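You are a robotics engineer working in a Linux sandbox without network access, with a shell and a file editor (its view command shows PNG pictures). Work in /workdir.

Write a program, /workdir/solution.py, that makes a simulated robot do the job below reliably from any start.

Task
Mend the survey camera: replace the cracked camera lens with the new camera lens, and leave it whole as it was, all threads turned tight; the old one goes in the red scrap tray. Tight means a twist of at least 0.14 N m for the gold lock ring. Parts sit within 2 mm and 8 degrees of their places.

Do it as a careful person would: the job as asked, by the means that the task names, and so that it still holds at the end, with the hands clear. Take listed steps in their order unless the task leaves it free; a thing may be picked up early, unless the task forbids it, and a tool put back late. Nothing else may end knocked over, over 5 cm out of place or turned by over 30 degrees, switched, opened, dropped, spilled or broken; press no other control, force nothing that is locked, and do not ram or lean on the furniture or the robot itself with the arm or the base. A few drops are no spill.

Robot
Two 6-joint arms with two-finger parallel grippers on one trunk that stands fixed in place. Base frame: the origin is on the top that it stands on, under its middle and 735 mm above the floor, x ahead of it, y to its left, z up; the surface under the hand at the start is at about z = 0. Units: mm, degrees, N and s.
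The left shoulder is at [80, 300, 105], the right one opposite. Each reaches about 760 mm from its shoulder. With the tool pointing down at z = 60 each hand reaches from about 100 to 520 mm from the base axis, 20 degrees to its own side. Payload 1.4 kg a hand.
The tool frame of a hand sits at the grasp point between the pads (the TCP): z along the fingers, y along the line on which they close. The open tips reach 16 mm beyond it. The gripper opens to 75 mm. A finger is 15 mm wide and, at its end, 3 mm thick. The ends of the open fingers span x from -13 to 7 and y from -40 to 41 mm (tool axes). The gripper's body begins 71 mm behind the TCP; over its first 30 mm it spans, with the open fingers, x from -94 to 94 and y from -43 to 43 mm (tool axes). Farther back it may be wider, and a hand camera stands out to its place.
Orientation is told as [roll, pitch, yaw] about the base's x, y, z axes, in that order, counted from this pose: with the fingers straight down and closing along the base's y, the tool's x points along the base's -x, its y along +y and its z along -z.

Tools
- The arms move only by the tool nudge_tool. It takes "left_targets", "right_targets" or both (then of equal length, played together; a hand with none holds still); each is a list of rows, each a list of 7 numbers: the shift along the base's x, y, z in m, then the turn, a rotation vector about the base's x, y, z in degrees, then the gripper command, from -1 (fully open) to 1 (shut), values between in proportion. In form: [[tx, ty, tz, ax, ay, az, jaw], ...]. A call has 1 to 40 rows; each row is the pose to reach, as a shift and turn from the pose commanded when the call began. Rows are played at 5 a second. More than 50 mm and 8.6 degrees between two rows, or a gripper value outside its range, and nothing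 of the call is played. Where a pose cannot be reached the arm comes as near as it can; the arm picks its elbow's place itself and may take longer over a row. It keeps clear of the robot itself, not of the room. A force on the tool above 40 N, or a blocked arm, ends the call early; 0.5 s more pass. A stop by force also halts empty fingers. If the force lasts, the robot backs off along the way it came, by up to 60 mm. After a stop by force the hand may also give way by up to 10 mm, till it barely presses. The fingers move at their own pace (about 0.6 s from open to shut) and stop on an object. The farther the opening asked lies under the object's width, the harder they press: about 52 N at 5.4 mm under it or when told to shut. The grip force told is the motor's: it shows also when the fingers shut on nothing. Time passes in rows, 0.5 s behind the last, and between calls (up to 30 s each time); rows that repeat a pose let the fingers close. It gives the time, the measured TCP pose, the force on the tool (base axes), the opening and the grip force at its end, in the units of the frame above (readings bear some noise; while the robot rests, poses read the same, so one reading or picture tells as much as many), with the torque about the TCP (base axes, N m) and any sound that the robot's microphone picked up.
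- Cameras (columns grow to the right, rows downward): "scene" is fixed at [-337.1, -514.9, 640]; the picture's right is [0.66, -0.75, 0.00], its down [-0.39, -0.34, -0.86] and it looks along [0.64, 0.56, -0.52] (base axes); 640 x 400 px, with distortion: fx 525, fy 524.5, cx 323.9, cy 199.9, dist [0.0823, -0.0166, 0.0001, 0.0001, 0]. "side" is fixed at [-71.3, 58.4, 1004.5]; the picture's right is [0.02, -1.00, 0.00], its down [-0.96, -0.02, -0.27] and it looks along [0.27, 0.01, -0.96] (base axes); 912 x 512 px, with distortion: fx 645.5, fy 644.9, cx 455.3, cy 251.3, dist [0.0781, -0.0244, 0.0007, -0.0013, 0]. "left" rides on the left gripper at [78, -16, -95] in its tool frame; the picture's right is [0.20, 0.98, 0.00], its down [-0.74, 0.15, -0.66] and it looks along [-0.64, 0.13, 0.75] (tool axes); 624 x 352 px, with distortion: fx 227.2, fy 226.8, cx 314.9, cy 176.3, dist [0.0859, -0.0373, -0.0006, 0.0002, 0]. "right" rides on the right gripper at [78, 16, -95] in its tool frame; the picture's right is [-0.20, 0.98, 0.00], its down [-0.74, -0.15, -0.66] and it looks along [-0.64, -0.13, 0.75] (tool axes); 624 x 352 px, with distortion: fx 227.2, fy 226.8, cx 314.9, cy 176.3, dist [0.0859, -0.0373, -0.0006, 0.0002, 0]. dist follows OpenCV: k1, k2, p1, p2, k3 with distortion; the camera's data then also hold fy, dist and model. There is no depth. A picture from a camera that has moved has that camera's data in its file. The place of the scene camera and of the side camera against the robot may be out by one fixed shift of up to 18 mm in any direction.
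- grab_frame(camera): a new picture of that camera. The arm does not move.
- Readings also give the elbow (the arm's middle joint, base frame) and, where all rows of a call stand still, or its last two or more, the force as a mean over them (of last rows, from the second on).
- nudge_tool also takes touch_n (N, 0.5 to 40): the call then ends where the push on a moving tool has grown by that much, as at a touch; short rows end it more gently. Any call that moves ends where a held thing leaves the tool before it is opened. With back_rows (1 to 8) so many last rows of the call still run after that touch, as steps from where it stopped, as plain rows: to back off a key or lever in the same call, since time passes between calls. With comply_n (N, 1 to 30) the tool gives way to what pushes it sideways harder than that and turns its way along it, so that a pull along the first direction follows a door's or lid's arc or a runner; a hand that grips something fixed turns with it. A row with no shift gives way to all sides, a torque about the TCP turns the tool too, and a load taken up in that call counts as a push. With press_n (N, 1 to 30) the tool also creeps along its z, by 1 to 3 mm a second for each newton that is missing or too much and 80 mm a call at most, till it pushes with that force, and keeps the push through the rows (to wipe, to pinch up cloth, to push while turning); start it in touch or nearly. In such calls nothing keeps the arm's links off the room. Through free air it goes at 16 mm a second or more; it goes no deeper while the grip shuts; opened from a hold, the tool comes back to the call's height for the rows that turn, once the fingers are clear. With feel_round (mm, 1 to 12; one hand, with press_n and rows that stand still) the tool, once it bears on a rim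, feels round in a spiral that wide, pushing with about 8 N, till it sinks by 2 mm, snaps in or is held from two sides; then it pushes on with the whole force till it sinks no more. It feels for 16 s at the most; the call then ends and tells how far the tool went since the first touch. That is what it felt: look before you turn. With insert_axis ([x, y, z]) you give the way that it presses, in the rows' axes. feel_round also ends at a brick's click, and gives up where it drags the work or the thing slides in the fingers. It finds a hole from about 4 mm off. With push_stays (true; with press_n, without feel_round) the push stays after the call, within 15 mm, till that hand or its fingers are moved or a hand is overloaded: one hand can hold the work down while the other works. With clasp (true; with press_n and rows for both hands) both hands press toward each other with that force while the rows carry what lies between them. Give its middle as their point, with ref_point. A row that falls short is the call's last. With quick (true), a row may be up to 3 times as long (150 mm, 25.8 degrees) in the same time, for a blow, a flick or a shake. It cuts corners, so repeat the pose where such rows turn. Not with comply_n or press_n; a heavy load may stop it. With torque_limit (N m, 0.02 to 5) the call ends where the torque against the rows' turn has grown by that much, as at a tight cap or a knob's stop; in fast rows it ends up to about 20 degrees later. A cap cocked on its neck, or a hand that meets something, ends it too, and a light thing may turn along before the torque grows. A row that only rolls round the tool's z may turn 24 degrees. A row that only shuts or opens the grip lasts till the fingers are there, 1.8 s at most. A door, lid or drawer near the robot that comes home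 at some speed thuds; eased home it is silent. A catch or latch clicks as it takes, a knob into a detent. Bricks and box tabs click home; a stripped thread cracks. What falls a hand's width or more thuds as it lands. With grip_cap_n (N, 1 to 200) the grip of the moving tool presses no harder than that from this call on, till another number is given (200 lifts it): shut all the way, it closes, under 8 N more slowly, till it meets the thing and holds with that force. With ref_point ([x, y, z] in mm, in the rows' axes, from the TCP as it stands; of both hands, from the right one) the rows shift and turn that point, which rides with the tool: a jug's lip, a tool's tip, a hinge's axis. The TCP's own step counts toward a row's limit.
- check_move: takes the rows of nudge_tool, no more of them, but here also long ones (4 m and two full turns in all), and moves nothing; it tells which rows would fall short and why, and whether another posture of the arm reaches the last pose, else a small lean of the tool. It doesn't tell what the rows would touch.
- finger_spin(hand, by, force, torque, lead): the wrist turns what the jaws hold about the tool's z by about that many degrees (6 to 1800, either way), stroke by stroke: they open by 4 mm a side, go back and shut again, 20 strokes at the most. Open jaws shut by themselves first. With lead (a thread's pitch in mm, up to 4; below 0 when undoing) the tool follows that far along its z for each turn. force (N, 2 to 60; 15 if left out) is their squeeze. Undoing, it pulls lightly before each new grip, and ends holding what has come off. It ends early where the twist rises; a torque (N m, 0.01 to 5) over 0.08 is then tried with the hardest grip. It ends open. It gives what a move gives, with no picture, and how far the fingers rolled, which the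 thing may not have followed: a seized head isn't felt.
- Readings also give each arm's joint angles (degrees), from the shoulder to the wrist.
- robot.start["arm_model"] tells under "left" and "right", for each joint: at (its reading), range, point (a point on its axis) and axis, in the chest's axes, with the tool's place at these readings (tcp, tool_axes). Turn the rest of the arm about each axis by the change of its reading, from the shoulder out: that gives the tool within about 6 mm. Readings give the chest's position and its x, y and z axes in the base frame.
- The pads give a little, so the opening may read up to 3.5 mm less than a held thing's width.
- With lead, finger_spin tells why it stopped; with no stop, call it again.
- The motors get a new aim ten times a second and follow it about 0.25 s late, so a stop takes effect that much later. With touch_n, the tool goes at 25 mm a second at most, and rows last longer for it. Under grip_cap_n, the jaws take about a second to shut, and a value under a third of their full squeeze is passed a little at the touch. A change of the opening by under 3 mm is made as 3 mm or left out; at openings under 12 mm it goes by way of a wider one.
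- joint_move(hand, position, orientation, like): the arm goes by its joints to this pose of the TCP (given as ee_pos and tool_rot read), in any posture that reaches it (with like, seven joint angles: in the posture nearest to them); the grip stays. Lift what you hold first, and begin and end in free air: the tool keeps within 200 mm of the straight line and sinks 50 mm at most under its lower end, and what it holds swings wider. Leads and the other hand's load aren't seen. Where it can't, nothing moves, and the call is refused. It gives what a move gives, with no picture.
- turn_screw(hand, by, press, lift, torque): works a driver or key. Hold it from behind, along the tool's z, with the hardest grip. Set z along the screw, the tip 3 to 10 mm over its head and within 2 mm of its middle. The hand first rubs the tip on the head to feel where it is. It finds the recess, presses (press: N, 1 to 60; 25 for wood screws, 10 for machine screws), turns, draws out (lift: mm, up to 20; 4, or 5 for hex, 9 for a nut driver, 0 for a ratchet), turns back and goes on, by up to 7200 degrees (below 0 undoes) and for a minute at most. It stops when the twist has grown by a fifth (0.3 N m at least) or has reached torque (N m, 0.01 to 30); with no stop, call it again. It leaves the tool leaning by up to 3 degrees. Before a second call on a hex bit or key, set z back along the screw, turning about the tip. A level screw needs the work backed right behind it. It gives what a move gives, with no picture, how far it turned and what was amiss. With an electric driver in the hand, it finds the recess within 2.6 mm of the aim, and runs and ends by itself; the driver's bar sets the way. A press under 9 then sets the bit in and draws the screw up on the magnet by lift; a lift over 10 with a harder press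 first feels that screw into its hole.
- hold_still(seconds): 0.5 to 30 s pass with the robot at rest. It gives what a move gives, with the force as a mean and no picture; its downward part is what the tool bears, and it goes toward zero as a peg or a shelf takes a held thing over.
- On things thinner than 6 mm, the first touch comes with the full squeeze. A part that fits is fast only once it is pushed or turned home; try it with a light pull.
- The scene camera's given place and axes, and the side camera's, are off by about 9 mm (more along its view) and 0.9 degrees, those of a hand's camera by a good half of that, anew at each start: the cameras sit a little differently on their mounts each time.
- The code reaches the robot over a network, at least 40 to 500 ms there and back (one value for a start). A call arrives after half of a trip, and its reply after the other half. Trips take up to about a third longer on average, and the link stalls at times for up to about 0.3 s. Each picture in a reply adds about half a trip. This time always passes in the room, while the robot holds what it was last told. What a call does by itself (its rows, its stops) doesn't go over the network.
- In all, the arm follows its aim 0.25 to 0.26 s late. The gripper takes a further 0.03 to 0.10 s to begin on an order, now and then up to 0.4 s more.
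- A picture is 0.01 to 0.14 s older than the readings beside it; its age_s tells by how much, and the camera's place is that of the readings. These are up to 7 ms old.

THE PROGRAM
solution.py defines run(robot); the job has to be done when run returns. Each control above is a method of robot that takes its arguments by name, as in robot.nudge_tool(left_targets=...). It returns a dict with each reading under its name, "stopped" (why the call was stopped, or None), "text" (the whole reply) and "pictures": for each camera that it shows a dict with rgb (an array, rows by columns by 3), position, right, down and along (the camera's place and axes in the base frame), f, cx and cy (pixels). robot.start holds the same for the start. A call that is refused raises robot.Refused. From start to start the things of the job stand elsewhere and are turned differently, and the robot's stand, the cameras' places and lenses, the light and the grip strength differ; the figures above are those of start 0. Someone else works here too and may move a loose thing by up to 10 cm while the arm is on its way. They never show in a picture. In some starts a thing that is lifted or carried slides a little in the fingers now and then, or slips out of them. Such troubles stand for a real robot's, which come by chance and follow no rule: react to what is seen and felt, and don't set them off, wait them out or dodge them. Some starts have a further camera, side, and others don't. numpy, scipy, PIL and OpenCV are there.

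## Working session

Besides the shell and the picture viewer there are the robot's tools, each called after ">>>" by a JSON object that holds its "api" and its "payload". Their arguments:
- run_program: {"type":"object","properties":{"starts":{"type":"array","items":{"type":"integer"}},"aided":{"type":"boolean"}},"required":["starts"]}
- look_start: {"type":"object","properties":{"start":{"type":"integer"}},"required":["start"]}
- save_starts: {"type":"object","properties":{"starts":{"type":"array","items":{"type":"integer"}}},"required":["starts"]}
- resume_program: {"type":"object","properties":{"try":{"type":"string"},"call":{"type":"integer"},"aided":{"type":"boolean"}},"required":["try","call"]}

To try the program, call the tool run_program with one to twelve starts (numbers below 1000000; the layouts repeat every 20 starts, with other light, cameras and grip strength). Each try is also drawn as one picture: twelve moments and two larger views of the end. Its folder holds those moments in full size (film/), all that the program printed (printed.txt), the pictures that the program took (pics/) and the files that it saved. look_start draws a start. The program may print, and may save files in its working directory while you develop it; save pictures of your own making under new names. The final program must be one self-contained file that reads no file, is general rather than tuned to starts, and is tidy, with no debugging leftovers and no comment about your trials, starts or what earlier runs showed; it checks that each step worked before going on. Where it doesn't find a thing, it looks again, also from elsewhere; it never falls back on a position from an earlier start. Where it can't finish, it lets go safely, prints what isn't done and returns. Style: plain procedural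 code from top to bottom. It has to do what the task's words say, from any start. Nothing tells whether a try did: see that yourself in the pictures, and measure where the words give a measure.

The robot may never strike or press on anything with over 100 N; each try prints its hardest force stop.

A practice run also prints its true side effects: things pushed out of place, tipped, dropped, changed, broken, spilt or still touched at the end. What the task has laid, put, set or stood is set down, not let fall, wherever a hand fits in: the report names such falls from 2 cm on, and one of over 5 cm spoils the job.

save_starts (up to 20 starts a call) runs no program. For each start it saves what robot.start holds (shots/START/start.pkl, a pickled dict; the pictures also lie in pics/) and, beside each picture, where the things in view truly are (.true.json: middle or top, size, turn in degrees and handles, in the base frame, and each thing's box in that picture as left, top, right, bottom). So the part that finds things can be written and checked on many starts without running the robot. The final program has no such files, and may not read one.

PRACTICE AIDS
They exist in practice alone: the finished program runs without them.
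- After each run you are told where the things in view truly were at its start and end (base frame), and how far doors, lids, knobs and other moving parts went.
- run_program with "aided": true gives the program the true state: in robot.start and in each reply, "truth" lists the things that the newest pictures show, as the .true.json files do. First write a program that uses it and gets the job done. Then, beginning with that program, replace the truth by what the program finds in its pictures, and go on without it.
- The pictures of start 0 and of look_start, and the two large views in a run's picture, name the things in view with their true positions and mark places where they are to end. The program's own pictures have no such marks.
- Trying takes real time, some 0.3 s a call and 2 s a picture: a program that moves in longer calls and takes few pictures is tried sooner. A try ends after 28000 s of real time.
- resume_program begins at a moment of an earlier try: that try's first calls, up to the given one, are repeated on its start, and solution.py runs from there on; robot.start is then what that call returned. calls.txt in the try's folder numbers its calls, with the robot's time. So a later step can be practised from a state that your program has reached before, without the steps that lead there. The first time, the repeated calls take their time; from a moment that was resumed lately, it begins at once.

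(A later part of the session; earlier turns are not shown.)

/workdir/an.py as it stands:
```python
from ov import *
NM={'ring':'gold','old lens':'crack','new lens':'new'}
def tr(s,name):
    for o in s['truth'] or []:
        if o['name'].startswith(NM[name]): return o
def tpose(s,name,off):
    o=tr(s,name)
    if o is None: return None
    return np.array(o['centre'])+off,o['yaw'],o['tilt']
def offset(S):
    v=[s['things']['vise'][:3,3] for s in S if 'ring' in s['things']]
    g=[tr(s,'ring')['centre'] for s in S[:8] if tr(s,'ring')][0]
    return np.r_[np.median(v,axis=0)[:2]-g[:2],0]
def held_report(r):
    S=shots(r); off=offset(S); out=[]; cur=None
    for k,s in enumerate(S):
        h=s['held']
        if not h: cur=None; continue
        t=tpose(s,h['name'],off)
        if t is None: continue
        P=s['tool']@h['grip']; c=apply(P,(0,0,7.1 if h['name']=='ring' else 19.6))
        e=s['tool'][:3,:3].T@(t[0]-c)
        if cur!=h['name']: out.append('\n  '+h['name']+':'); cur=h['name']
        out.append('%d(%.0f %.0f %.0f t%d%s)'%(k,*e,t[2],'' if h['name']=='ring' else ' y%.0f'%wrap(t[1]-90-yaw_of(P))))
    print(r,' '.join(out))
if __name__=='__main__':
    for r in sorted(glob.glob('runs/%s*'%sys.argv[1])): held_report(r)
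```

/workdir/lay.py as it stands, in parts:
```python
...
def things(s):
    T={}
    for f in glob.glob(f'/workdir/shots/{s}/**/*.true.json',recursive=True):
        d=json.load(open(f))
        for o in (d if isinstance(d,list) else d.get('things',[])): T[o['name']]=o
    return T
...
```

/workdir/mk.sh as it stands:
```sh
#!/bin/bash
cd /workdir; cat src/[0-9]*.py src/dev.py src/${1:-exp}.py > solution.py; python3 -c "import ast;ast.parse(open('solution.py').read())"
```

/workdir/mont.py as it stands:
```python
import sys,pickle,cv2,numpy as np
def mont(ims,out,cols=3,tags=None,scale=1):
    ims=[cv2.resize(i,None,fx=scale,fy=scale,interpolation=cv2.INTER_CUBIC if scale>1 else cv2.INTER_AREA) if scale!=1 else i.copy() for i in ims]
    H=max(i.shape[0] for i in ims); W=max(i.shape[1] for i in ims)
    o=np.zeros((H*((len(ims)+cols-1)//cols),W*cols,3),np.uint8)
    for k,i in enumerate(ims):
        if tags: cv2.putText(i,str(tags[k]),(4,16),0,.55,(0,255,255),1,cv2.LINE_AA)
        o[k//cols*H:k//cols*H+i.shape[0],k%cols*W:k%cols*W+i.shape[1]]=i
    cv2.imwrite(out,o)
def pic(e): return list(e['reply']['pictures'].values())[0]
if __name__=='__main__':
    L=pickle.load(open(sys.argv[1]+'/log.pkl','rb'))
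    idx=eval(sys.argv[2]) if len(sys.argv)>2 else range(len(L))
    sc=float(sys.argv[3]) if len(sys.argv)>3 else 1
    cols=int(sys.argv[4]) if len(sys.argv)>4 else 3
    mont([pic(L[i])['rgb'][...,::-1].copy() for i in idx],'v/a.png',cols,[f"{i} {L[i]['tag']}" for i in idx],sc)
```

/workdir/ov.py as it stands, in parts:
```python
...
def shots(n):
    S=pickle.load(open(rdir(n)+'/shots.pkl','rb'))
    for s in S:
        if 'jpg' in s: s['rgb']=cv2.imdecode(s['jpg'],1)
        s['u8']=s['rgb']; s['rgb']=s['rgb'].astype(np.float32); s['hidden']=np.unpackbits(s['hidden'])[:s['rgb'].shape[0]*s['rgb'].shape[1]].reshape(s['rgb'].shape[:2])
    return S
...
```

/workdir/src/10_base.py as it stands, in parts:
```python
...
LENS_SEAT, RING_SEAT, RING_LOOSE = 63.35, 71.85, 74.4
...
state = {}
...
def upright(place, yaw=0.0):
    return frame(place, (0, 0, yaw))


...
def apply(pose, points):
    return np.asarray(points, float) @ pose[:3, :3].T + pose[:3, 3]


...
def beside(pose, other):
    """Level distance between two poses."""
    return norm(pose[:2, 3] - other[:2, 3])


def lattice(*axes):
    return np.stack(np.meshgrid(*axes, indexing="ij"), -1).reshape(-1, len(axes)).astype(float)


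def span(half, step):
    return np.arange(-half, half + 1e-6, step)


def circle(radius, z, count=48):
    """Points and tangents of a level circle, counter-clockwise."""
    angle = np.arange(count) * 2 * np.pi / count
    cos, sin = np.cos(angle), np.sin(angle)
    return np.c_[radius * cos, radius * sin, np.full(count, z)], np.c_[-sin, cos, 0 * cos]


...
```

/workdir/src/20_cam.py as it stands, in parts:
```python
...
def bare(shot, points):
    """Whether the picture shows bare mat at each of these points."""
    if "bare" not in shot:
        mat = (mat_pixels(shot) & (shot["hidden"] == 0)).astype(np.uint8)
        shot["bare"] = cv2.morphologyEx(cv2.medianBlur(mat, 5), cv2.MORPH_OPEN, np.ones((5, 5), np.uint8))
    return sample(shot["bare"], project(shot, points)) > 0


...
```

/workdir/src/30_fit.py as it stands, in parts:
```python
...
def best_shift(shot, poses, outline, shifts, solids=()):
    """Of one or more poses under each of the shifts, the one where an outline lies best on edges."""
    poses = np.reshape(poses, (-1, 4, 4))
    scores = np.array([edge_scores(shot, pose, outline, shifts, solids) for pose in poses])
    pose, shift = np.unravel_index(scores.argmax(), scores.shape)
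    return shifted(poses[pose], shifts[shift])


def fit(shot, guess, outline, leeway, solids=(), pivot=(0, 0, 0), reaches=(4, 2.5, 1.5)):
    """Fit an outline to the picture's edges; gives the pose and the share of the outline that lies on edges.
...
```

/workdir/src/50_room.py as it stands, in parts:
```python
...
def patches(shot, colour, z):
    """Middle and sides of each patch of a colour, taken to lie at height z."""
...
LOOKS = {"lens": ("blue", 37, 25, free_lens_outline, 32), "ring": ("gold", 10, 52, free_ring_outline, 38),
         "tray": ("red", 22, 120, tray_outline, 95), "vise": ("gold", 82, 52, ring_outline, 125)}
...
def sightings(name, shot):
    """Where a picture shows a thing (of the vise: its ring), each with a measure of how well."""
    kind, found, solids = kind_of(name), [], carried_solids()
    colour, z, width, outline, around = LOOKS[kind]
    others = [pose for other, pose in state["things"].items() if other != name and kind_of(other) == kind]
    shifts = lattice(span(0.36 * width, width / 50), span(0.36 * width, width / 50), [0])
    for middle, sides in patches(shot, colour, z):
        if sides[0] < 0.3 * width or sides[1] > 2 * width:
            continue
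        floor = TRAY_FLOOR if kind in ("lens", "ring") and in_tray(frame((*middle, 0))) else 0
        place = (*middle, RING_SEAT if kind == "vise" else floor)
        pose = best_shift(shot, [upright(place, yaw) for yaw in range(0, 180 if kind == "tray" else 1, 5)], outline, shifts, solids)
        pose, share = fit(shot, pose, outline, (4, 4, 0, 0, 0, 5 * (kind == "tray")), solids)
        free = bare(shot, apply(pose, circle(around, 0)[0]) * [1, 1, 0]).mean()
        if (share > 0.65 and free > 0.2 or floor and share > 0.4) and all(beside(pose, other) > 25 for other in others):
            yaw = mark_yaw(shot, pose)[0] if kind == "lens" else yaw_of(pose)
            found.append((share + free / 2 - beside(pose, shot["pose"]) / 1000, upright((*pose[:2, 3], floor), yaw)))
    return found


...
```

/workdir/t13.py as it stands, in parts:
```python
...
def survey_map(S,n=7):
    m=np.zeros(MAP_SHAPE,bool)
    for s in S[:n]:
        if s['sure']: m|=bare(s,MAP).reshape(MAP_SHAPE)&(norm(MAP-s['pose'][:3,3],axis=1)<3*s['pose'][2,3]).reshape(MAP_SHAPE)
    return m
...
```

```bash
cd /workdir; cat src/60_job.py; cat src/dev.py src/exp.py
```

```text
# ---------------------------------------------------------------- carrying things

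# Per kind of thing: the fingertips' height over its foot, where its axis crosses the tool's z, its width, the opening
# round it, the squeeze, and how far it has to rise straight to be clear of the mount.
GRIPS = {"ring": {"tips": 2.5, "depth": 10.5, "width": 2 * RING_RADIUS, "gap": 68.0, "squeeze": 35.0, "lift": 34.0},
         "lens": {"tips": 22.5, "depth": 7.5, "width": 2 * LENS_RADIUS, "gap": 50.0, "squeeze": 45.0, "lift": 22.0}}


def hold_pose(name, place, yaw, lean):
    """The tool's pose when it holds a thing that stands at this place."""
    grip = GRIPS[kind_of(name)]
    height = grip["tips"] + 16 - grip["depth"] + 6 * np.sin(np.radians(lean))
    return grip_pose(place + np.array([0, 0, height]), yaw, lean, grip["depth"])


def grip_costs(name, place, heights, lift):
    """Per hand, lean and yaw: how awkward it is to hold a thing at a place and to lift it from there."""
    own = (norm(MAP[:, :2] - place[:2], axis=1) < 31).reshape(MAP_SHAPE)
    heights = np.where(own, np.minimum(heights, max(place[2] - 12, 0)), heights).astype(np.float32)
    poses = np.array([hold_pose(name, place, yaw, lean) for lean in LEANS for yaw in YAWS])
    costs = crowding(poses, heights, GRIPS[kind_of(name)]["gap"]) + 0.3 * np.repeat(LEANS, len(YAWS))
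    costs = [costs + np.maximum(reach_costs(hand, poses), reach_costs(hand, raised(poses, lift))) for hand in HANDS]
    return np.reshape(costs, (len(HANDS), len(LEANS), len(YAWS)))


def leg_costs(start, end):
    """Per turn of the thing, hand, lean and yaw at the start: the cost of carrying it from one place to another."""
    return np.array([start + np.roll(end, -turn, axis=2) for turn in range(len(YAWS))])


def plan_carry(name, places, yaw):
    """The easiest way to one of the places (at this yaw, if one is given), if need be by way of a spot on the mat.

    Gives the grip (indices of hand, lean and yaw), the thing's next pose, and whether that is one of the places.
    """
    held, heights, lift = state["held"], height_map(), GRIPS[kind_of(name)]["lift"]
    pose = held["from"] if held else state["things"][name]
    start = grip_costs(name, pose[:3, 3], heights, lift)
    if held:
        start[:] = np.inf
        start[held["choice"]] = 0
    wanted = np.zeros(len(YAWS)) if yaw is None else np.where(np.abs(wrap(yaw_of(pose) + YAWS - yaw)) <= 5, 0, np.inf)
    ends = [grip_costs(name, place, heights, lift) for place in places]
    options = [leg_costs(start, end) + wanted[:, None, None, None] for end in ends]
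    spots = free_spots(12) if not options or np.min(options) > 110 else []
    for spot in spots:
        middle = grip_costs(name, spot, heights, lift)
        onward = np.min([leg_costs(middle, end).min(axis=(1, 2, 3)) for end in ends], axis=0)
        rest = np.array([np.min(onward + np.roll(wanted, -turn)) for turn in range(len(YAWS))])
        options.append(leg_costs(start, middle) + 30 + rest[:, None, None, None])
    if not np.isfinite(np.min(options)):
        raise Failed(f"no hand can bring the {name} to its place")
    goal, turn, *choice = np.unravel_index(np.argmin(options), np.shape(options))
    last = goal < len(places)
    return tuple(choice), upright([*places, *spots][goal], yaw if last and yaw is not None else yaw_of(pose) + YAWS[turn]), last


def gripping(hand, name):
    return abs(reading(hand, "finger_gap") - GRIPS[kind_of(name)]["width"]) < 4


def close_on(hand, name):
    set_gap(hand, 0.0, grip_cap_n=GRIPS[kind_of(name)]["squeeze"])
    if not gripping(hand, name):
        set_gap(hand, 0.0)
    if not gripping(hand, name):
        raise Setback(f"the fingers missed the {name}")


def slide(hand, goal, step, force):
    """Go straight up or down to the goal in short steps, mending the way at each; False where something resists."""
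    pushes, way = [reading(hand, "ft_force")[2]], np.sign(goal[2, 3] - tool_pose(hand)[2, 3])
    for _ in range(30):
        left = way * (goal[2, 3] - tool_pose(hand)[2, 3])
        if left < 1.0:
            return True
        move(hand, [raised(goal, -way * max(left - step, 0))])
        if way * (np.median(pushes) - reading(hand, "ft_force")[2]) > force:
            return False
        pushes.append(reading(hand, "ft_force")[2])
    return False


def take(name, choice):
    """Go down over a thing, looking on the way, grip it and lift it clear."""
    hand, lean, yaw = HANDS[choice[0]], LEANS[choice[1]], YAWS[choice[2]]
    grip, things = GRIPS[kind_of(name)], state["things"]
    mounted, marks = on_vise(things[name]), []

    def measured(reach):
        shot = look(hand)
        pose = refit(name, shot, reach, 3 if mounted else 0)
        if kind_of(name) == "lens":
            marks.append(mark_yaw(shot, pose))
        return hold_pose(name, pose[:3, 3], yaw, lean)

    state[hand]["gap"] = grip["gap"]
    travel(hand, hold_pose(name, things[name][:3, 3], yaw, lean))
    goal = measured(4 if mounted else 12)
    if marks and abs(wrap(marks[0][0] - yaw_of(things[name]))) > 15:
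        things[name] = upright(things[name][:3, 3], marks[0][0])
        raise Setback(f"the {name} is turned another way")
    if not mounted:
        move(hand, [raised(goal, 35)])
        goal = measured(5)
    settle(hand, raised(goal, grip["lift"]))
    move(hand, [goal], step=10)
    settle(hand, measured(3))
    pose = things[name]
    if marks:
        bearings, clearness = np.transpose(marks[-2:])
        pose = upright(pose[:3, 3], np.angle(np.sum(clearness ** 2 * np.exp(1j * np.radians(bearings))), deg=True))
    in_hand = inv(tool_pose(hand)) @ pose
    in_hand[1, 3] = 0
    close_on(hand, name)
    del things[name]
    state["held"] = {"name": name, "hand": hand, "choice": choice, "from": pose, "grip": in_hand, "tries": 0}
    look(hand)
    if not slide(hand, raised(tool_pose(hand), grip["lift"]), 6 if mounted else 12, 16):
        slide(hand, pose @ inv(in_hand), 3, 6)
        release()
        raise Stuck(f"the {name} does not come free")
    check_grip(look(hand))


def held_pose():
    return tool_pose(state["held"]["hand"]) @ state["held"]["grip"]


def check_grip(shot):
    """See that the thing is still in the fingers, and measure it anew if it has slid there."""
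    held = state["held"]
    if not gripping(held["hand"], held["name"]):
        raise Setback(f"the {held['name']} slipped from the fingers")
    tool, outline = shot["pose"] @ inv(state[held["hand"]]["mount"]), LOOKS[kind_of(held["name"])][3]
    spin = upright((0, 0, 0), yaw_of(tool) - yaw_of(tool @ held["grip"]))
    guess, pivot = tool @ held["grip"] @ spin, apply(inv(held["grip"] @ spin), (0, 0, 8))
    across = np.cross(tool[:3, 1], tool[:3, 3] - shot["pose"][:3, 3])
    guesses = [guess, best_shift(shot, guess, outline, span(8, 1)[:, None] * across / norm(across))]
    fits = [fit(shot, pose, outline, (2, 0.5, 2, 0, 1.5, 0), pivot=pivot, reaches=(3, 2, 1.5)) for pose in guesses]
    pose, share = max(fits, key=lambda found: found[1])
    if share > 0.45:
        held["grip"] = inv(tool) @ pose @ inv(spin)
    return pose @ inv(spin), share


def release():
    held = state["held"]
    state["things"][held["name"]] = upright(held_pose()[:3, 3], yaw_of(held_pose()))
    state["held"] = None
    set_gap(held["hand"], GRIPS[kind_of(held["name"])]["gap"], rise=2.0)


def draw_back(hand, height):
    move(hand, [raised(tool_pose(hand), height)], step=10)


def aim(target, shot):
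    """Check the place where the held thing is to go; gives its pose, mended by what the picture shows."""
    things = state["things"]
    if on_vise(target):
        if state["held"]["name"] == "ring":
            return target
        pose, share = fit(shot, things["vise"], collar_outline, (2, 2, 0, 0, 0, 0), carried_solids(), reaches=(3, 1.5))
        if share > 0.5:
            things["vise"] = pose
        return upright((*things["vise"][:2, 3], target[2, 3]), yaw_of(target))
    if target[2, 3] > 0:
        before = things["tray"]
        if not note_best("tray", sightings("tray", shot)):
            forget("tray")
            raise Setback("the tray is not where it was")
        if beside(things["tray"], before) > 6:
            raise Setback("the tray stands elsewhere")
        return target
    points = apply(target, lattice(span(36, 6), span(36, 6), [0]))
    shown = sample(covered(shot, carried_solids(), 6), project(shot, points), 1) == 0
    if np.sum(shown & ~bare(shot, points)) > 0.15 * shown.sum() + 2:
        state["mat"] &= (norm(MAP - target[:3, 3], axis=1) > 30).reshape(MAP_SHAPE)
        raise Setback("the spot is not free")
    return target


def lower(target, mouth):
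    """Lower the held thing until it rests; gives how far above the target that is. It enters something at mouth."""
    hand = state["held"]["hand"]
    goal = target @ inv(state["held"]["grip"])
    if slide(hand, raised(goal, max(mouth - 4, 3)), 2.5, 9) and slide(hand, raised(goal, 3), 5, 9):
        slide(hand, raised(goal, -6), 2.5, 5)
    return held_pose()[2, 3] - target[2, 3]


def twist_home(target):
    """Turn the lens to and fro while it rests on its key, until the key drops into the slot."""
    for turn in (4, -4, 8, -8, 13, -13):
        pose = target @ frame(turn=(0, 0, turn))
        hand = state["held"]["hand"]
        move(hand, [raised(pose, held_pose()[2, 3] - target[2, 3] + 1) @ inv(state["held"]["grip"])], turn_step=3)
        if lower(pose, 0) < 1.3:
            return True
    return False


def put(target):
    """Bring the held thing over its place, lower it until it rests there, and let go."""
    held = state["held"]
    name, hand, lift = held["name"], held["hand"], GRIPS[kind_of(held["name"])]["lift"]
    mounted = on_vise(target)
    mouth = (COLLAR_TOP - LENS_SEAT if name != "ring" else LENS_SEAT + LENS_TOP - RING_LOOSE) if mounted else 0
    travel(hand, target @ inv(held["grip"]))
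    shot = look(hand)
    check_grip(shot)
    target = aim(target, shot)
    if not mounted:
        move(hand, [raised(target, 35) @ inv(held["grip"])])
        shot = look(hand)
        check_grip(shot)
        target = aim(target, shot)
    move(hand, [raised(target, mouth + 8) @ inv(held["grip"])], step=10)
    settle(hand, raised(target, mouth + 7) @ inv(held["grip"]))
    if mounted:
        shot = look(hand)
        check_grip(shot)
        target = aim(target, shot)
    height = lower(target, mouth)
    if mounted and name != "ring" and 1.3 < height < 6 and twist_home(target):
        height = 0
    if height > (1.3 if mounted and name != "ring" else 2.5):
        held["tries"] += 1
        raise Setback(f"the {name} does not go down to its place")
    release()
    state["things"][name] = target
    draw_back(hand, lift)
    refit(name, look(hand), 4, 3 if mounted else 0)


def recover():
    """After a setback: get the hand up and clear, and note what it has lost."""
    held, hand = state["held"], state["busy"]
    if held and not gripping(hand, held["name"]):
        state["lost"][held["name"]], state["held"] = held_pose(), None
    if not state["held"]:
        set_gap(hand, np.clip(max(state[hand]["gap"], reading(hand, "finger_gap") + 19), 50, FULL_GAP))
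    if tool_pose(hand)[2, 3] < TRAVEL_HEIGHT - 20:
        slide(hand, raised(tool_pose(hand), 20), 7, 20)


def checked_plan(name, places, yaw):
    """A plan for carrying a thing whose two ends the robot says that it can reach."""
    held = state["held"]
    pose = held["from"] if held else state["things"][name]
    for _ in range(30):
        choice, target, last = plan_carry(name, places, yaw)
        hand, lean, first = HANDS[choice[0]], LEANS[choice[1]], YAWS[choice[2]]
        ends = [hold_pose(name, end[:3, 3], first + yaw_of(end) - yaw_of(pose), lean) for end in (target, pose)]
        if all(confirmed(hand, end) for end in ends[:1 if held else 2]):
            return choice, target, last
    raise Failed(f"no hand can bring the {name} to its place")


def bring(name, places, yaw=None):
    """Carry a thing to one of the places that places() gives, and start over where a step does not work."""
    for _ in range(24):
        try:
            if not state["held"]:
                find(name)
                take(name, checked_plan(name, places(), yaw)[0])
            elif state["held"]["tries"] >= 3:
                put(checked_plan(name, free_spots(6), None)[1])
            else:
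                _, target, last = checked_plan(name, places(), yaw)
                put(target)
                if last:
                    return
        except Setback:
            recover()
    raise Failed(f"the {name} could not be brought to its place")


def persist(step, *arguments):
    """Do a step, and start it over where it does not work."""
    for _ in range(4):
        try:
            return step(*arguments)
        except Setback as setback:
            reason = str(setback)
            recover()
    raise Failed(reason)


def tray_places():
    find("tray")
    return list(apply(state["things"]["tray"], lattice((0, -22, 22), (0, -9, 9), [TRAY_FLOOR])))


def vise_place(z):
    return [state["things"]["vise"][:3, 3] + (0, 0, z)]


# ---------------------------------------------------------------- turning the ring

def plan_strokes():
    """The hand, its lean and the two yaws between which it turns the ring most easily."""
    place = state["things"]["ring"][:3, 3]
    for _ in range(6):
        costs = grip_costs("ring", place, height_map(), 8)
        options = np.array([np.max([np.roll(costs, -k, axis=2) for k in range(steps + 1)], axis=0) + 240 / steps
                            for steps in range(3, 13)])
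        steps, hand, lean, first = np.unravel_index(options.argmin(), options.shape)
        ends = YAWS[first], YAWS[first] + 10 * (steps + 3)
        if np.isfinite(options.min()) and all(confirmed(HANDS[hand], hold_pose("ring", place, yaw, LEANS[lean])) for yaw in ends):
            return HANDS[hand], LEANS[lean], ends
    raise Failed("no hand can turn the ring")


def swing(hand, angle, rise=0.0, **options):
    """Turn the hand about the ring's axis; gives how far it turned, and whether it got to the end."""
    start, axis = tool_pose(hand), state["things"]["ring"][:3, 3]
    count = int(abs(angle) / 5.5) + 1
    poses = [raised(turned(start, (0, 0, angle * k / count), axis), rise * min(3 * k / count, 1)) for k in range(1, count + 1)]
    whole = move(hand, poses, **options)
    return abs(wrap(yaw_of(tool_pose(hand)) - yaw_of(start))), whole


def twist_on(hand):
    """The torque against a clockwise turn."""
    return -reading(hand, "ft_torque") @ read_pose(hand)[:3, 2]


def go_round_ring(hand, lean, yaw):
    """Come down with open fingers round the ring."""
    things = state["things"]
    state[hand]["gap"] = GRIPS["ring"]["gap"]
    travel(hand, hold_pose("ring", things["ring"][:3, 3], yaw, lean))
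    goal = hold_pose("ring", refit("ring", look(hand), 4, 3)[:3, 3], yaw, lean)
    move(hand, [raised(goal, 18), goal], step=10)
    look(hand)


def grip_ring(hand, lean, yaw, measure):
    swing(hand, wrap(yaw - yaw_of(tool_pose(hand))))
    if measure:
        refit("ring", look(hand), 3, 2)
    settle(hand, hold_pose("ring", state["things"]["ring"][:3, 3], yaw, lean))
    close_on(hand, "ring")


def note_turn(angle):
    """Count how far the ring is undone; it rises by a millimetre a turn until it is loose."""
    state["thread"] += angle
    state["things"]["ring"][2, 3] = np.clip(state["things"]["ring"][2, 3] + angle / 360, RING_SEAT, RING_LOOSE)


def unscrew(angle):
    """Turn the ring back until it is undone by this angle."""
    hand, lean, (first, last) = plan_strokes()
    go_round_ring(hand, lean, (first + last) / 2)
    for stroke in range(int(np.ceil((angle - state["thread"]) / (last - first)))):
        grip_ring(hand, lean, first, stroke % 3 == 0)
        note_turn(swing(hand, last - first, (last - first) / 360)[0])
        set_gap(hand, GRIPS["ring"]["gap"])
        if stroke == 0:
            look(hand)
    swing(hand, (first - last) / 2)
    draw_back(hand, 18)


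def screw_down():
    """Turn the ring until it is tight; False if it never gets tight, or does so before it is down."""
    hand, lean, (last, first) = plan_strokes()
    go_round_ring(hand, lean, (first + last) / 2)
    running, high = [0.08], 0
    for stroke in range(int((state["thread"] + THREAD_ANGLE) / (first - last)) + 1):
        grip_ring(hand, lean, first, stroke % 3 == 0)
        angle, whole = swing(hand, last - first, -2.5, torque_limit=0.17)
        if whole:
            running.append(twist_on(hand))
        high = 0
        while not whole and high < 2 and wrap(yaw_of(tool_pose(hand)) - last) > -3 and angle < first - last + 60:
            angle += max(swing(hand, -1.5)[0], 0.5)
            high = high + 1 if twist_on(hand) > np.median(running) + TIGHT else 0
        note_turn(-angle)
        set_gap(hand, GRIPS["ring"]["gap"], rise=2.0)
        if high == 2:
            break
        if stroke == 0:
            look(hand)
    swing(hand, wrap((first + last) / 2 - yaw_of(tool_pose(hand))))
    height = refit("ring", look(hand), 3, 3)[2, 3]
    draw_back(hand, 18)
    return high == 2 and state["thread"] < 300 and height < RING_LOOSE - 0.8


# ---------------------------------------------------------------- the job

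def take_ring_off():
    for spare in (110, 470, 830):
        persist(unscrew, THREAD_ANGLE + spare)
        try:
            return bring("ring", lambda: free_spots(6))
        except Stuck:
            draw_back(state["busy"], 20)
    raise Failed("the ring does not come off")


def put_ring_on():
    bring("ring", lambda: vise_place(RING_LOOSE))
    state["thread"] = THREAD_ANGLE
    return persist(screw_down)


def scrap_old_lens():
    bring("old lens", tray_places)


def fit_new_lens():
    bring("new lens", lambda: vise_place(LENS_SEAT), yaw_of(state["things"]["vise"]) + 180)


def job(robot):
    begin(robot)
    persist(survey)
    persist(measure_vise)
    take_ring_off()
    scrap_old_lens()
    fit_new_lens()
    if not put_ring_on():
        state["thread"] = min(state["thread"], 0)
        take_ring_off()
        fit_new_lens()
        if not put_ring_on():
            raise Failed("the ring does not get tight")
    park(state["busy"])

# ---- dev
import pickle, time, traceback, functools
np.set_printoptions(suppress=True,precision=2,linewidth=220)
LOG=[]; SHOTS=[]; TEXT=[]; DEPTH=[0]
class Proxy:
    def __init__(s,r): s.r=r; s.start=r.start; s.Refused=r.Refused; s.n=0; s.truth=r.start.get('truth')
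    def __getattr__(s,name):
        def f(**k):
            r=getattr(s.r,name)(**k); s.n+=1
            if r.get('truth'): s.truth=r['truth']
            LOG.append(dict(n=s.n,name=name,args=k,reply={a:b for a,b in r.items() if a not in('pictures',)}))
            if name!='grab_frame':
                odd=[l for l in r['text'].split('\n') if not l.startswith(('left_','right_','chest','clock','every row','left joints allow','right joints allow','truth'))]
                if odd: say('!!',name,' | '.join(odd)[:300])
            return r
        return f
def fmt(a):
    if isinstance(a,np.ndarray) and a.shape==(4,4):
        if a[2,2]<0: a=a@DOWN
        return '<%s y%.1f t%.1f>'%(a[:3,3].round(1),yaw_of(a),tilt_of(a))
    if isinstance(a,dict) and 'rgb' in a: return 'shot'
    if isinstance(a,(tuple,list)): return '('+', '.join(fmt(x) for x in a[:5])+')'
    if isinstance(a,(float,np.floating)): return '%.2f'%a
    if callable(a): return getattr(a,'__name__','f')
    return str(a)
def say(*a): TEXT.append('%4d '%state['robot'].n+'  '*DEPTH[0]+' '.join(fmt(x) for x in a))
def truth(name):
    for o in state['robot'].truth or []:
        if o['name'].startswith(name): return o
def tstr():
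    return ' '.join('%s%s y%s t%s'%(n,[int(v) for v in o['centre']],int(o['yaw']),o['tilt']) for n in('gold','crack','new') for o in [truth(n)] if o)
def traced(name,enter):
    f=globals()[name]
    @functools.wraps(f)
    def g(*a,**k):
        if enter: say(name,*a); DEPTH[0]+=1
        try: r=f(*a,**k)
        except Exception as e:
            if not getattr(e,'told',0): say('EXC',name,repr(e)); e.told=1
            raise
        finally:
            if enter: DEPTH[0]-=1
        if not enter: say(name,*a,'->',r)
        elif r is not None: say(' ->',r)
        return r
    globals()[name]=g
for n in 'survey find measure_vise unscrew bring take put screw_down recover twist_home view park lower'.split(): traced(n,True)
for n in 'refit mark_yaw plan_carry plan_strokes swing slide aim twist_on'.split(): traced(n,False)
_look=look
def look(hand):
    before=tool_pose(hand); s=_look(hand); h=state['held']
    say('look',len(SHOTS),hand,'sure' if s['sure'] else 'UNSURE',tool_pose(hand),'jump',apart(before,tool_pose(hand)),'F',reading(hand,'ft_force'),'gap',reading(hand,'finger_gap'),tstr())
    SHOTS.append(dict(n=state['robot'].n,hand=hand,jpg=cv2.imencode('.png',s['rgb'].astype(np.uint8))[1],**{k:s[k] for k in('pose','focal','centre','dist','sure')},hidden=np.packbits(s['hidden']),mount=state[hand]['mount'],gap=reading(hand,'finger_gap'),read=read_pose(hand),tool=tool_pose(hand),q=state['reply'][hand+'_joint angles'],truth=state['robot'].truth,things={k:v.copy() for k,v in state['things'].items()},held=dict(h) if h else None))
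    return s
_fit=fit
def fit(shot,guess,outline,*a,**k):
    r=_fit(shot,guess,outline,*a,**k); state['share']=r[1]; return r
_refit=refit
def refit(*a,**k):
    try: return _refit(*a,**k)
    finally: TEXT[-1]+=' share %.2f'%state['share']
_cg=check_grip
def check_grip(shot):
    before=held_pose(); r=_cg(shot)
    if r is not None: d=inv(tool_pose(state['held']['hand'])); say('grip change',np.r_[apply(d@r[0],(0,0,10))-apply(d@before,(0,0,10)),twists(d@r[0],d@before)[0,3:]].round(1),r[1])
    return r
_move=move
def move(hand,poses,*a,**k):
    try: return _move(hand,poses,*a,**k)
    finally:
        LOG[-1]['miss']=twists(tool_pose(hand),poses[-1])[0]
        if VERBOSE: say('  .move',len(poses),poses[-1],'miss',LOG[-1]['miss'].round(1),'F',reading(hand,'ft_force'),'gap',reading(hand,'finger_gap'))
VERBOSE=True
def dump():
    pickle.dump(SHOTS,open('shots.pkl','wb')); pickle.dump(LOG,open('calls.pkl','wb')); open('log.txt','w').write('\n'.join(TEXT)+'\n')
    pickle.dump({k:v for k,v in state.items() if k not in('robot','reply','shot')},open('state.pkl','wb'))
def devrun(robot,f):
    LOG.clear(); SHOTS.clear(); TEXT.clear(); DEPTH[0]=0; t=time.time(); c=time.process_time()
    try: f(Proxy(robot))
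    except Failed as e: print('FAILED',e)
    except Exception: print(traceback.format_exc()[-500:])
    finally:
        dump(); print('cpu %.0f'%(time.process_time()-c),'thread %.0f'%state['thread'],'setbacks',[l.split('EXC')[1].split('(',1)[1][1:38] for l in TEXT if 'EXC' in l][:6])
def run(robot): devrun(robot,job)
```

```bash
cd /workdir; cat t13.py t10.py ov.py par.py lay.py; ls runs | tail -30; nproc
```

```text
from an import *
def survey_map(S,n=7):
    m=np.zeros(MAP_SHAPE,bool)
    for s in S[:n]:
        if s['sure']: m|=bare(s,MAP).reshape(MAP_SHAPE)&(norm(MAP-s['pose'][:3,3],axis=1)<3*s['pose'][2,3]).reshape(MAP_SHAPE)
    return m
def leaf(S):
    for s in S:
        for o in s['truth'] or []:
            if o['name']=='leaflet': return upright((*o['centre'][:2],0),o['yaw']+90)
def pm(p): return (int((700-p[1])/CELL),int((760-p[0])/CELL))
if __name__=='__main__':
  ims=[];tags=[]
  for r in sorted(glob.glob('runs/01[67]_*')):
    S=shots(r); m=survey_map(S); im=np.ascontiguousarray(np.repeat((m[::-1,::-1]*200).astype(np.uint8)[...,None],3,2)); P=leaf(S)
    if P is not None: cv2.polylines(im,[np.array([pm(p) for p in apply(P,[(-96,-210,0),(-96,210,0),(96,210,0),(96,-210,0)])])],True,(0,0,255),1)
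    ims.append(im); tags.append(r[14:])
  mont(ims,'v/a.png',4,tags)
from t13 import *
import time,lay
for r in sorted(glob.glob('runs/01[67]_*')):
    S=shots(r); state.clear(); state.update(mat=survey_map(S,6),things={},held=None); find_leaflet(); P=leaf(S); Q=state['things'].get('leaflet'); t=time.time(); T=lay.things(int(r[14:]))
    f=lambda n,m:sorted([(round(float(a),2),int(norm(b[:2,3]-T[m]['centre'][:2]))) for s in S[:6] for a,b in sightings(n,s)])[::-1][:3]
    print(r[14:],None if Q is None else apply(inv(P),Q[:3,3])[:2].round(),f('tray','red scrap tray'),f('new lens','new camera lens'),f('vise','gold lock ring'),'%.1f'%(time.time()-t))
import sys,pickle,glob
src=''.join(open(f).read() for f in sorted(glob.glob('/workdir/src/[0-9]*.py')))
exec(src)
from mont import mont
np.set_printoptions(suppress=True,precision=2,linewidth=220)
def pstr(P): return '%s rot %s'%(P[:3,3],Rotation.from_matrix(P[:3,:3]).as_euler('xyz',degrees=True))
def rdir(n): return glob.glob('/workdir/runs/%03d_*'%n)[0] if isinstance(n,int) else n
def shots(n):
    S=pickle.load(open(rdir(n)+'/shots.pkl','rb'))
    for s in S:
        if 'jpg' in s: s['rgb']=cv2.imdecode(s['jpg'],1)
        s['u8']=s['rgb']; s['rgb']=s['rgb'].astype(np.float32); s['hidden']=np.unpackbits(s['hidden'])[:s['rgb'].shape[0]*s['rgb'].shape[1]].reshape(s['rgb'].shape[:2])
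    return S
def draw(s,items=(),crop=(190,30,430,230),k=3,gamma=.8):
    x0,y0,x1,y1=crop
    im=cv2.resize((255*(s['rgb'][y0:y1,x0:x1,::-1]/255)**gamma).astype(np.uint8),None,fx=k,fy=k,interpolation=cv2.INTER_CUBIC)
    for it in items:
        for mix,P,px,N in visible_edges(s,*it):
            for u in px: cv2.circle(im,tuple(np.round((u-[x0,y0]+.5)*k-.5).astype(int)),1,(0,0,255) if mix[0]!='-' else (0,255,0),-1)
    return im
from ov import *
def parfit(groups,model,p0,free,reaches=(3,2,1.5,1.5),verbose=True):
    """groups: list of (shots, pose(s)->4x4 base, dof mask, extra solids fn). model(p)->outline fn"""
    names=list(free); p=dict(p0); X=[np.zeros(6) for g in groups]
    for reach in reaches:
        obs=[]
        for gi,(S,base,mask,kw) in enumerate(groups):
            for s in S:
                P=base(s)@frame(X[gi][:3],X[gi][3:]); eye=apply(inv(P),s['pose'][:3,3])
                full=model(p,eye,**kw)
                for ei,(mix,pts,tan,own,sel) in enumerate(full):
                    idx=np.nonzero(sel)[0]
                    if not len(idx): continue
                    v=visible_edges(s,P,lambda e:[(mix,pts[idx],tan[idx],own)])
                    if not v: continue
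                    _,q,px,N=v[0]; ii=[idx[np.argmin(norm(pts[idx]-a,axis=1))] for a in q]
                    o,st=nearest_edges(channel(s,mix),px,N,reach)
                    obs.append((gi,s,ei,np.array(ii),px+N*o[:,None],N,np.clip((st-2)/5,0,1),eye))
        def unpack(x):
            q=dict(p); q.update(zip(names,x)); k=len(names); Y=[]
            for g in groups:
                m=np.array(g[2],bool); y=np.zeros(6); y[m]=x[k:k+m.sum()]; k+=m.sum(); Y.append(y)
            return q,Y
        def f(x,parts=False):
            q,Y=unpack(x); out=[]; cache={}
            for gi,s,ei,ii,h,N,w,eye in obs:
                if id(s)+gi not in cache: cache[id(s)+gi]=(model(q,eye,**groups[gi][3]),groups[gi][1](s)@frame(Y[gi][:3],Y[gi][3:]))
                M,P=cache[id(s)+gi]
                out.append(w*np.sum((project(s,apply(P,M[ei][1][ii]))-h)*N,1))
            return out if parts else np.hstack(out)
        x0=np.r_[[p[n] for n in names],np.hstack([X[i][np.array(g[2],bool)] for i,g in enumerate(groups)])]
        r=least_squares(f,x0,loss='cauchy',f_scale=.3,max_nfev=12); p,X=unpack(r.x)
    print({k:round(float(v),2) for k,v in p.items()})
    R=f(r.x,True)
    for gi,g in enumerate(groups):
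        print('group',gi,pstr(g[1](g[0][0])@frame(X[gi][:3],X[gi][3:])),X[gi])
        for ei in sorted({o[2] for o in obs}):
            k=[i for i,o in enumerate(obs) if o[0]==gi and o[2]==ei]
            if not k: continue
            w=np.hstack([obs[i][6] for i in k]); rr=np.hstack([R[i] for i in k]); ok=w>.5
            if ok.any(): print('   edge',ei,'n',len(w),'strong %.2f'%ok.mean(),'med %.2f'%np.median(rr[ok]/w[ok]),'mad %.2f'%np.median(np.abs(rr[ok]/w[ok])),'inl %.2f'%np.mean(ok&(np.abs(rr)<.8*w)))
    return p,X
def side(e,eye,sign): return sign*np.sum((eye-e[0])[:,:2]*e[1][:,1::-1]*[1,-1],axis=1)>0
import json,glob,numpy as np,cv2
from mont import mont
def things(s):
    T={}
    for f in glob.glob(f'/workdir/shots/{s}/**/*.true.json',recursive=True):
        d=json.load(open(f))
        for o in (d if isinstance(d,list) else d.get('things',[])): T[o['name']]=o
    return T
if __name__=='__main__':
  ims=[]
  for s in range(20):
    T=things(s)
    im=np.full((270,340,3),255,np.uint8)
    def P(x,y): return (int(170-y*.3),int(250-x*.3))
    for y in (300,-300): cv2.circle(im,P(60,y),18,(0,0,0),1); cv2.circle(im,P(60,y),int(400*.3),(220,220,220),1)
    for n,o in T.items():
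        if 'centre' not in o: continue
        c=o['centre']; a=np.radians(o['yaw']); R=np.array([[np.cos(a),-np.sin(a)],[np.sin(a),np.cos(a)]])
        pts=[P(*(np.array(c[:2])+R@(np.array(o['size'][:2])/2*k))) for k in ((1,1),(1,-1),(-1,-1),(-1,1))]
        col={'new camera lens':(255,0,0),'red scrap tray':(0,0,255),'gold lock ring':(0,160,200),'leaflet':(0,150,0)}.get(n,(120,120,120))
        cv2.polylines(im,[np.array(pts)],True,col,2 if n=='new camera lens' else 1)
    r=T['gold lock ring']['centre']
    cv2.rectangle(im,P(r[0]-60,r[1]-100),P(r[0]+60,r[1]+100),(0,0,0),1)
    cv2.putText(im,str(s),(5,20),0,.6,(0,0,0),1)
    ims.append(im)
    if s>10: print(s,r[:2],T.get('new camera lens',{}).get('centre'),T.get('new camera lens',{}).get('tilt'),T.get('leaflet',{}).get('centre'),T.get('leaflet',{}).get('yaw'))
  mont(ims,'v/a.png',5)
011_start0
012_start0
013_start0
014_start1
014_start11
014_start12
014_start13
014_start2
014_start3
014_start4
014_start5
014_start6
014_start7
014_start8
014_start9
015_start0
016_start1
016_start2
016_start3
016_start4
016_start5
016_start6
017_start10
017_start11
017_start12
017_start13
017_start14
017_start7
017_start8
017_start9
2
```

```bash
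cd /workdir; cat > t14.py <<'E'
from t13 import *
import lay
for r in sorted(glob.glob('runs/01[67]_*')):
    S=shots(r); state.clear(); state.update(mat=survey_map(S,6),things={},held=None); T=lay.things(int(r[14:]))
    out=[]
    for i,shot in enumerate(S[:7]):
        colour,z,width,outline,around=LOOKS['vise']
        shifts = lattice(span(0.36 * width, width / 50), span(0.36 * width, width / 50), [0])
        for middle,sides in patches(shot,colour,z):
            if sides[0] < 0.3 * width or sides[1] > 2 * width: 
                if norm(middle-T['gold lock ring']['centre'][:2])<40: out.append((i,'size',sides.round()))
                continue
            pose=best_shift(shot,upright((*middle,RING_SEAT)),outline,shifts)
            pose,share=fit(shot,pose,outline,(4,4,0,0,0,0))
            free = bare(shot, apply(pose, circle(around, 0)[0]) * [1, 1, 0]).mean()
            out.append((i,int(norm(pose[:2,3]-T['gold lock ring']['centre'][:2])),round(float(share),2),round(float(free),2)))
    print(r[14:],out)
E
python3 t14.py
```

```text
1 [(1, 407, 0.0, 0.08), (1, 119, 0.33, 0.1), (2, 123, 0.29, 0.15), (4, 383, 0.69, 0.25), (4, 1, 0.75, 0.58), (5, 1, 0.76, 0.67), (6, 416, 0.38, 0.17), (6, 310, 0.32, 0.23), (6, 127, 0.27, 0.1), (6, 0, 0.77, 0.4)]
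2 [(1, 395, 0.29, 0.15), (2, 'size', array([ 7., 57.])), (3, 153, 0.16, 0.12), (4, 387, 0.32, 0.33), (4, 147, 0.27, 0.12), (4, 'size', array([ 6., 55.])), (5, 'size', array([ 9., 64.])), (5, 154, 0.4, 0.12), (6, 140, 0.19, 0.02), (6, 1, 0.89, 0.56)]
3 [(0, 'size', array([14., 23.])), (1, 'size', array([14., 52.])), (2, 218, 0.18, 0.17), (2, 1, 0.96, 0.71), (4, 219, 0.22, 0.33), (4, 1, 0.83, 0.44), (5, 1, 0.75, 0.52), (5, 243, 0.25, 0.4), (6, 228, 0.31, 0.21), (6, 1, 0.83, 0.44)]
4 [(0, 296, 0.44, 0.19), (1, 388, 0.69, 0.1), (3, 180, 0.21, 0.15), (4, 256, 0.18, 0.1), (4, 385, 0.64, 0.25), (4, 174, 0.26, 0.23), (5, 183, 0.38, 0.23), (6, 470, 0.28, 0.29), (6, 174, 0.35, 0.12), (6, 0, 0.86, 0.62)]
5 [(0, 223, 0.35, 0.21), (1, 243, 0.39, 0.23), (1, 1, 0.77, 0.6), (2, 1, 0.81, 0.6), (2, 248, 0.32, 0.25), (4, 401, 0.0, 0.27), (4, 171, 0.29, 0.21), (4, 1, 0.83, 0.69), (5, 1, 0.83, 0.65), (5, 165, 0.31, 0.31), (6, 439, 0.46, 0.21), (6, 157, 0.17, 0.08), (6, 1, 0.83, 0.6)]
6 [(0, 330, 0.45, 0.23), (1, 182, 0.29, 0.15), (1, 1, 0.77, 0.52), (2, 178, 0.34, 0.19), (2, 1, 0.94, 0.67), (4, 178, 0.26, 0.29), (5, 182, 0.24, 0.31), (6, 359, 0.34, 0.12), (6, 426, 0.26, 0.5), (6, 1, 0.91, 0.58)]
10 [(0, 563, 0.11, 0.52), (0, 556, 0.09, 0.38), (1, 205, 0.3, 0.19), (1, 0, 0.92, 0.56), (2, 0, 0.91, 0.62), (3, 213, 0.31, 0.35), (4, 211, 0.26, 0.29), (4, 0, 0.89, 0.67), (5, 218, 0.28, 0.4), (5, 0, 0.89, 0.65), (6, 432, 0.43, 0.31), (6, 212, 0.26, 0.52), (6, 0, 0.83, 0.62)]
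11 [(0, 214, 0.25, 0.29), (0, 'size', array([ 5., 25.])), (1, 209, 0.32, 0.21), (1, 'size', array([ 6., 40.])), (2, 211, 0.22, 0.27), (2, 1, 0.96, 0.79), (4, 220, 0.22, 0.29), (4, 2, 0.71, 0.52), (5, 2, 0.79, 0.56), (5, 217, 0.21, 0.35), (6, 216, 0.21, 0.33), (6, 2, 0.8, 0.48)]
12 [(0, 311, 0.42, 0.15), (0, 168, 0.4, 0.15), (0, 3, 0.91, 0.44), (1, 316, 0.35, 0.21), (1, 436, 0.25, 0.29), (1, 3, 0.97, 0.73), (2, 3, 0.94, 0.46), (6, 321, 0.35, 0.21), (6, 480, 0.41, 0.62), (6, 167, 0.32, 0.29), (6, 458, 0.24, 0.6), (6, 3, 0.92, 0.58)]
13 [(0, 237, 0.27, 0.23), (2, 'size', array([ 8., 54.])), (3, 191, 0.56, 0.17), (4, 399, 0.33, 0.17), (4, 'size', array([ 4., 49.])), (5, 'size', array([ 4., 45.])), (5, 178, 0.32, 0.23), (6, 501, 0.32, 0.27), (6, 170, 0.21, 0.1), (6, 0, 0.9, 0.77)]
14 [(0, 276, 0.38, 0.17), (2, 291, 0.38, 0.19), (5, 299, 0.3, 0.12), (5, 1, 0.85, 0.73), (6, 293, 0.57, 0.23), (6, 192, 0.27, 0.35), (6, 1, 0.85, 0.62)]
7 [(0, 238, 0.54, 0.33), (1, 185, 0.33, 0.15), (1, 5, 0.92, 0.54), (2, 183, 0.28, 0.23), (2, 5, 0.81, 0.67), (4, 201, 0.57, 0.42), (4, 5, 0.83, 0.33), (5, 5, 0.9, 0.38), (5, 198, 0.52, 0.38), (6, 405, 0.21, 0.4), (6, 192, 0.26, 0.12), (6, 5, 0.83, 0.44)]
8 [(1, 'size', array([ 32., 106.])), (3, 86, 0.36, 0.21), (4, 395, 0.44, 0.27), (4, 80, 0.27, 0.23), (4, 'size', array([13., 62.])), (5, 'size', array([11., 64.])), (5, 74, 0.2, 0.25), (6, 457, 0.2, 0.56), (6, 66, 0.19, 0.12), (6, 2, 0.82, 0.42)]
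9 [(0, 198, 0.33, 0.23), (1, 196, 0.23, 0.19), (1, 4, 0.86, 0.56), (2, 194, 0.21, 0.25), (2, 4, 0.75, 0.73), (4, 411, 0.37, 0.12), (4, 4, 0.82, 0.35), (5, 4, 0.88, 0.4), (6, 336, 0.39, 0.21), (6, 452, 0.34, 0.23), (6, 194, 0.46, 0.44), (6, 4, 0.83, 0.58)]
```

```bash
cd /workdir; cat > t14.py <<'E'
from t13 import *
import lay
R={}
for r in sorted(glob.glob('runs/01[67]_*')):
    S=shots(r); state.clear(); state.update(mat=survey_map(S,6),things={},held=None); T=lay.things(int(r[14:]))
    for i,shot in enumerate(S[:7]):
      for kind,tn in(('vise','gold lock ring'),('lens','new camera lens'),('tray','red scrap tray'),('ring',None)):
        colour,z,width,outline,around=LOOKS[kind]
        shifts = lattice(span(0.36 * width, width / 50), span(0.36 * width, width / 50), [0])
        for middle,sides in patches(shot,colour,z):
            if sides[0] < 0.3 * width or sides[1] > 2 * width: continue
            place=(*middle,RING_SEAT if kind=='vise' else 0)
            pose = best_shift(shot, [upright(place, yaw) for yaw in range(0, 180 if kind == "tray" else 1, 5)], outline, shifts)
            pose,share=fit(shot,pose,outline,(4,4,0,0,0,5*(kind=='tray')))
            free = bare(shot, apply(pose, circle(around, 0)[0]) * [1, 1, 0]).mean()
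            ok=tn is not None and norm(pose[:2,3]-T[tn]['centre'][:2])<14
            R.setdefault((kind,ok),[]).append((round(float(share+free/2),2),round(float(share),2),round(float(free),2),r[14:],i))
for k,v in sorted(R.items()):
    print(k,len(v),sorted(v,reverse=not k[1])[:9])
E
python3 t14.py
```

```text
('lens', np.False_) 79 [(0.6, 0.1, 1.0, '12', 3), (0.54, 0.54, 0.0, '5', 0), (0.49, 0.49, 0.0, '5', 1), (0.49, 0.49, 0.0, '12', 0), (0.45, 0.45, 0.0, '13', 0), (0.43, 0.43, 0.0, '14', 2), (0.43, 0.35, 0.15, '10', 2), (0.42, 0.42, 0.0, '14', 6), (0.39, 0.39, 0.0, '4', 0)]
('lens', np.True_) 53 [(0.8, 0.67, 0.25, '7', 5), (0.82, 0.61, 0.42, '2', 6), (0.93, 0.74, 0.38, '12', 2), (0.98, 0.73, 0.5, '8', 2), (0.98, 0.77, 0.42, '8', 0), (1.01, 0.57, 0.88, '13', 5), (1.06, 0.84, 0.44, '5', 4), (1.07, 0.75, 0.65, '12', 5), (1.07, 0.86, 0.42, '1', 2)]
('ring', False) 60 [(1.0, 1.0, 0.0, '4', 1), (0.64, 0.64, 0.0, '13', 2), (0.61, 0.58, 0.06, '3', 0), (0.46, 0.38, 0.17, '3', 1), (0.45, 0.45, 0.0, '8', 4), (0.44, 0.44, 0.0, '8', 5), (0.43, 0.43, 0.0, '5', 1), (0.41, 0.41, 0.0, '5', 0), (0.41, 0.3, 0.21, '14', 5)]
('tray', np.False_) 13 [(1.18, 1.0, 0.35, '12', 3), (1.06, 0.88, 0.35, '12', 2), (1.03, 0.84, 0.38, '12', 1), (1.0, 0.83, 0.35, '4', 5), (0.94, 0.75, 0.38, '8', 5), (0.91, 0.71, 0.4, '13', 1), (0.87, 0.71, 0.33, '9', 1), (0.85, 0.67, 0.38, '14', 2), (0.76, 0.57, 0.38, '2', 2)]
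('tray', np.True_) 50 [(0.63, 0.43, 0.4, '14', 1), (0.69, 0.5, 0.38, '8', 1), (0.75, 0.55, 0.4, '2', 1), (0.78, 0.65, 0.27, '4', 1), (0.84, 0.72, 0.25, '1', 1), (1.0, 0.76, 0.48, '11', 1), (1.03, 0.73, 0.6, '11', 2), (1.05, 0.89, 0.33, '2', 5), (1.06, 0.84, 0.44, '12', 6)]
('vise', np.False_) 94 [(0.81, 0.69, 0.25, '1', 4), (0.78, 0.57, 0.42, '7', 4), (0.76, 0.64, 0.25, '4', 4), (0.74, 0.69, 0.1, '4', 1), (0.72, 0.41, 0.62, '12', 6), (0.71, 0.54, 0.33, '7', 0), (0.7, 0.52, 0.38, '7', 5), (0.69, 0.57, 0.23, '14', 6), (0.68, 0.46, 0.44, '9', 6)]
('vise', np.True_) 44 [(0.96, 0.77, 0.4, '1', 6), (0.97, 0.71, 0.52, '11', 4), (0.99, 0.83, 0.33, '7', 4), (1.0, 0.82, 0.35, '9', 4), (1.01, 0.75, 0.52, '3', 5), (1.03, 0.77, 0.52, '6', 1), (1.03, 0.82, 0.42, '8', 6), (1.04, 0.75, 0.58, '1', 4), (1.04, 0.8, 0.48, '11', 6)]
```

```bash
cd /workdir; python3 - <<'E'
import re
p='src/50_room.py'; s=open(p).read()
s=s.replace("""        if (share > 0.65 and free > 0.2 or floor and share > 0.4) and all(beside(pose, other) > 25 for other in others):
""","""        clear = share > 0.4 if floor else share > 0.6 and free > 0.2 and share + free / 2 > 0.85
        if clear and all(beside(pose, other) > 25 for other in others):
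""")
open(p,'w').write(s)
E
./mk.sh; python3 t10.py
```

```text
1 [-2.  1.] [(1.14, 0), (1.11, 0), (1.05, 0)] [(1.32, 1), (0.98, 1), (0.79, 1)] [(0.81, 1), (0.74, 1)] 2.0
2 [ -1. -84.] [(1.07, 1), (1.04, 1), (0.84, 1)] [(0.96, 1), (0.89, 1), (0.86, 1)] [] 1.4
3 [0. 4.] [(1.08, 0), (0.94, 1), (0.75, 1)] [(1.19, 1)] [(1.15, 1), (0.7, 1), (0.68, 1)] 1.4
4 [  1. -32.] [(1.12, 1), (1.12, 1), (0.86, 23)] [(1.07, 0), (1.06, 0), (1.04, 1)] [] 1.6
5 [-0.  4.] [(1.22, 1), (0.66, 1), (0.63, 2)] [(1.29, 1), (1.22, 1), (0.92, 3)] [(0.94, 1), (0.94, 1), (0.91, 1)] 1.4
6 [-3.  0.] [(1.23, 1), (1.15, 1), (0.61, 2)] [(1.12, 1), (0.99, 1), (0.95, 2)] [(1.0, 1), (0.73, 1)] 1.4
10 [1. 2.] [(1.22, 0), (0.71, 3), (0.63, 3)] [(0.75, 1)] [(1.02, 0), (1.0, 0), (0.99, 0)] 1.2
11 [-1.  4.] [(1.08, 1), (1.03, 3), (1.03, 2)] [(1.01, 2), (0.98, 2)] [(1.19, 1), (0.74, 2), (0.61, 2)] 1.7
12 [-4.  3.] [(1.15, 2), (1.12, 3), (0.95, 22)] [(1.12, 3), (0.83, 3), (0.67, 3)] [(1.16, 3), (0.99, 3), (0.93, 3)] 1.9
13 [ 0. 77.] [(1.05, 1), (1.04, 1), (0.98, 1)] [(1.03, 0), (1.01, 0), (0.94, 1)] [] 1.4
14 [-2. -3.] [(1.2, 1), (1.11, 1), (0.36, 16)] [(1.21, 1), (1.11, 1), (1.01, 2)] [(0.98, 1)] 1.2
7 [-1.  4.] [(1.23, 5), (1.12, 4), (0.79, 5)] [(1.19, 5)] [(1.05, 5), (1.02, 5), (0.77, 5)] 1.7
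8 [ 1. -2.] [(1.1, 2), (0.97, 2), (0.74, 21)] [(1.12, 2), (0.85, 2), (0.85, 2)] [] 1.5
9 [1. 4.] [(1.21, 4), (1.2, 4), (0.78, 4)] [(1.31, 4), (1.18, 4), (0.59, 6)] [(0.96, 4), (0.94, 4), (0.81, 4)] 1.6
```

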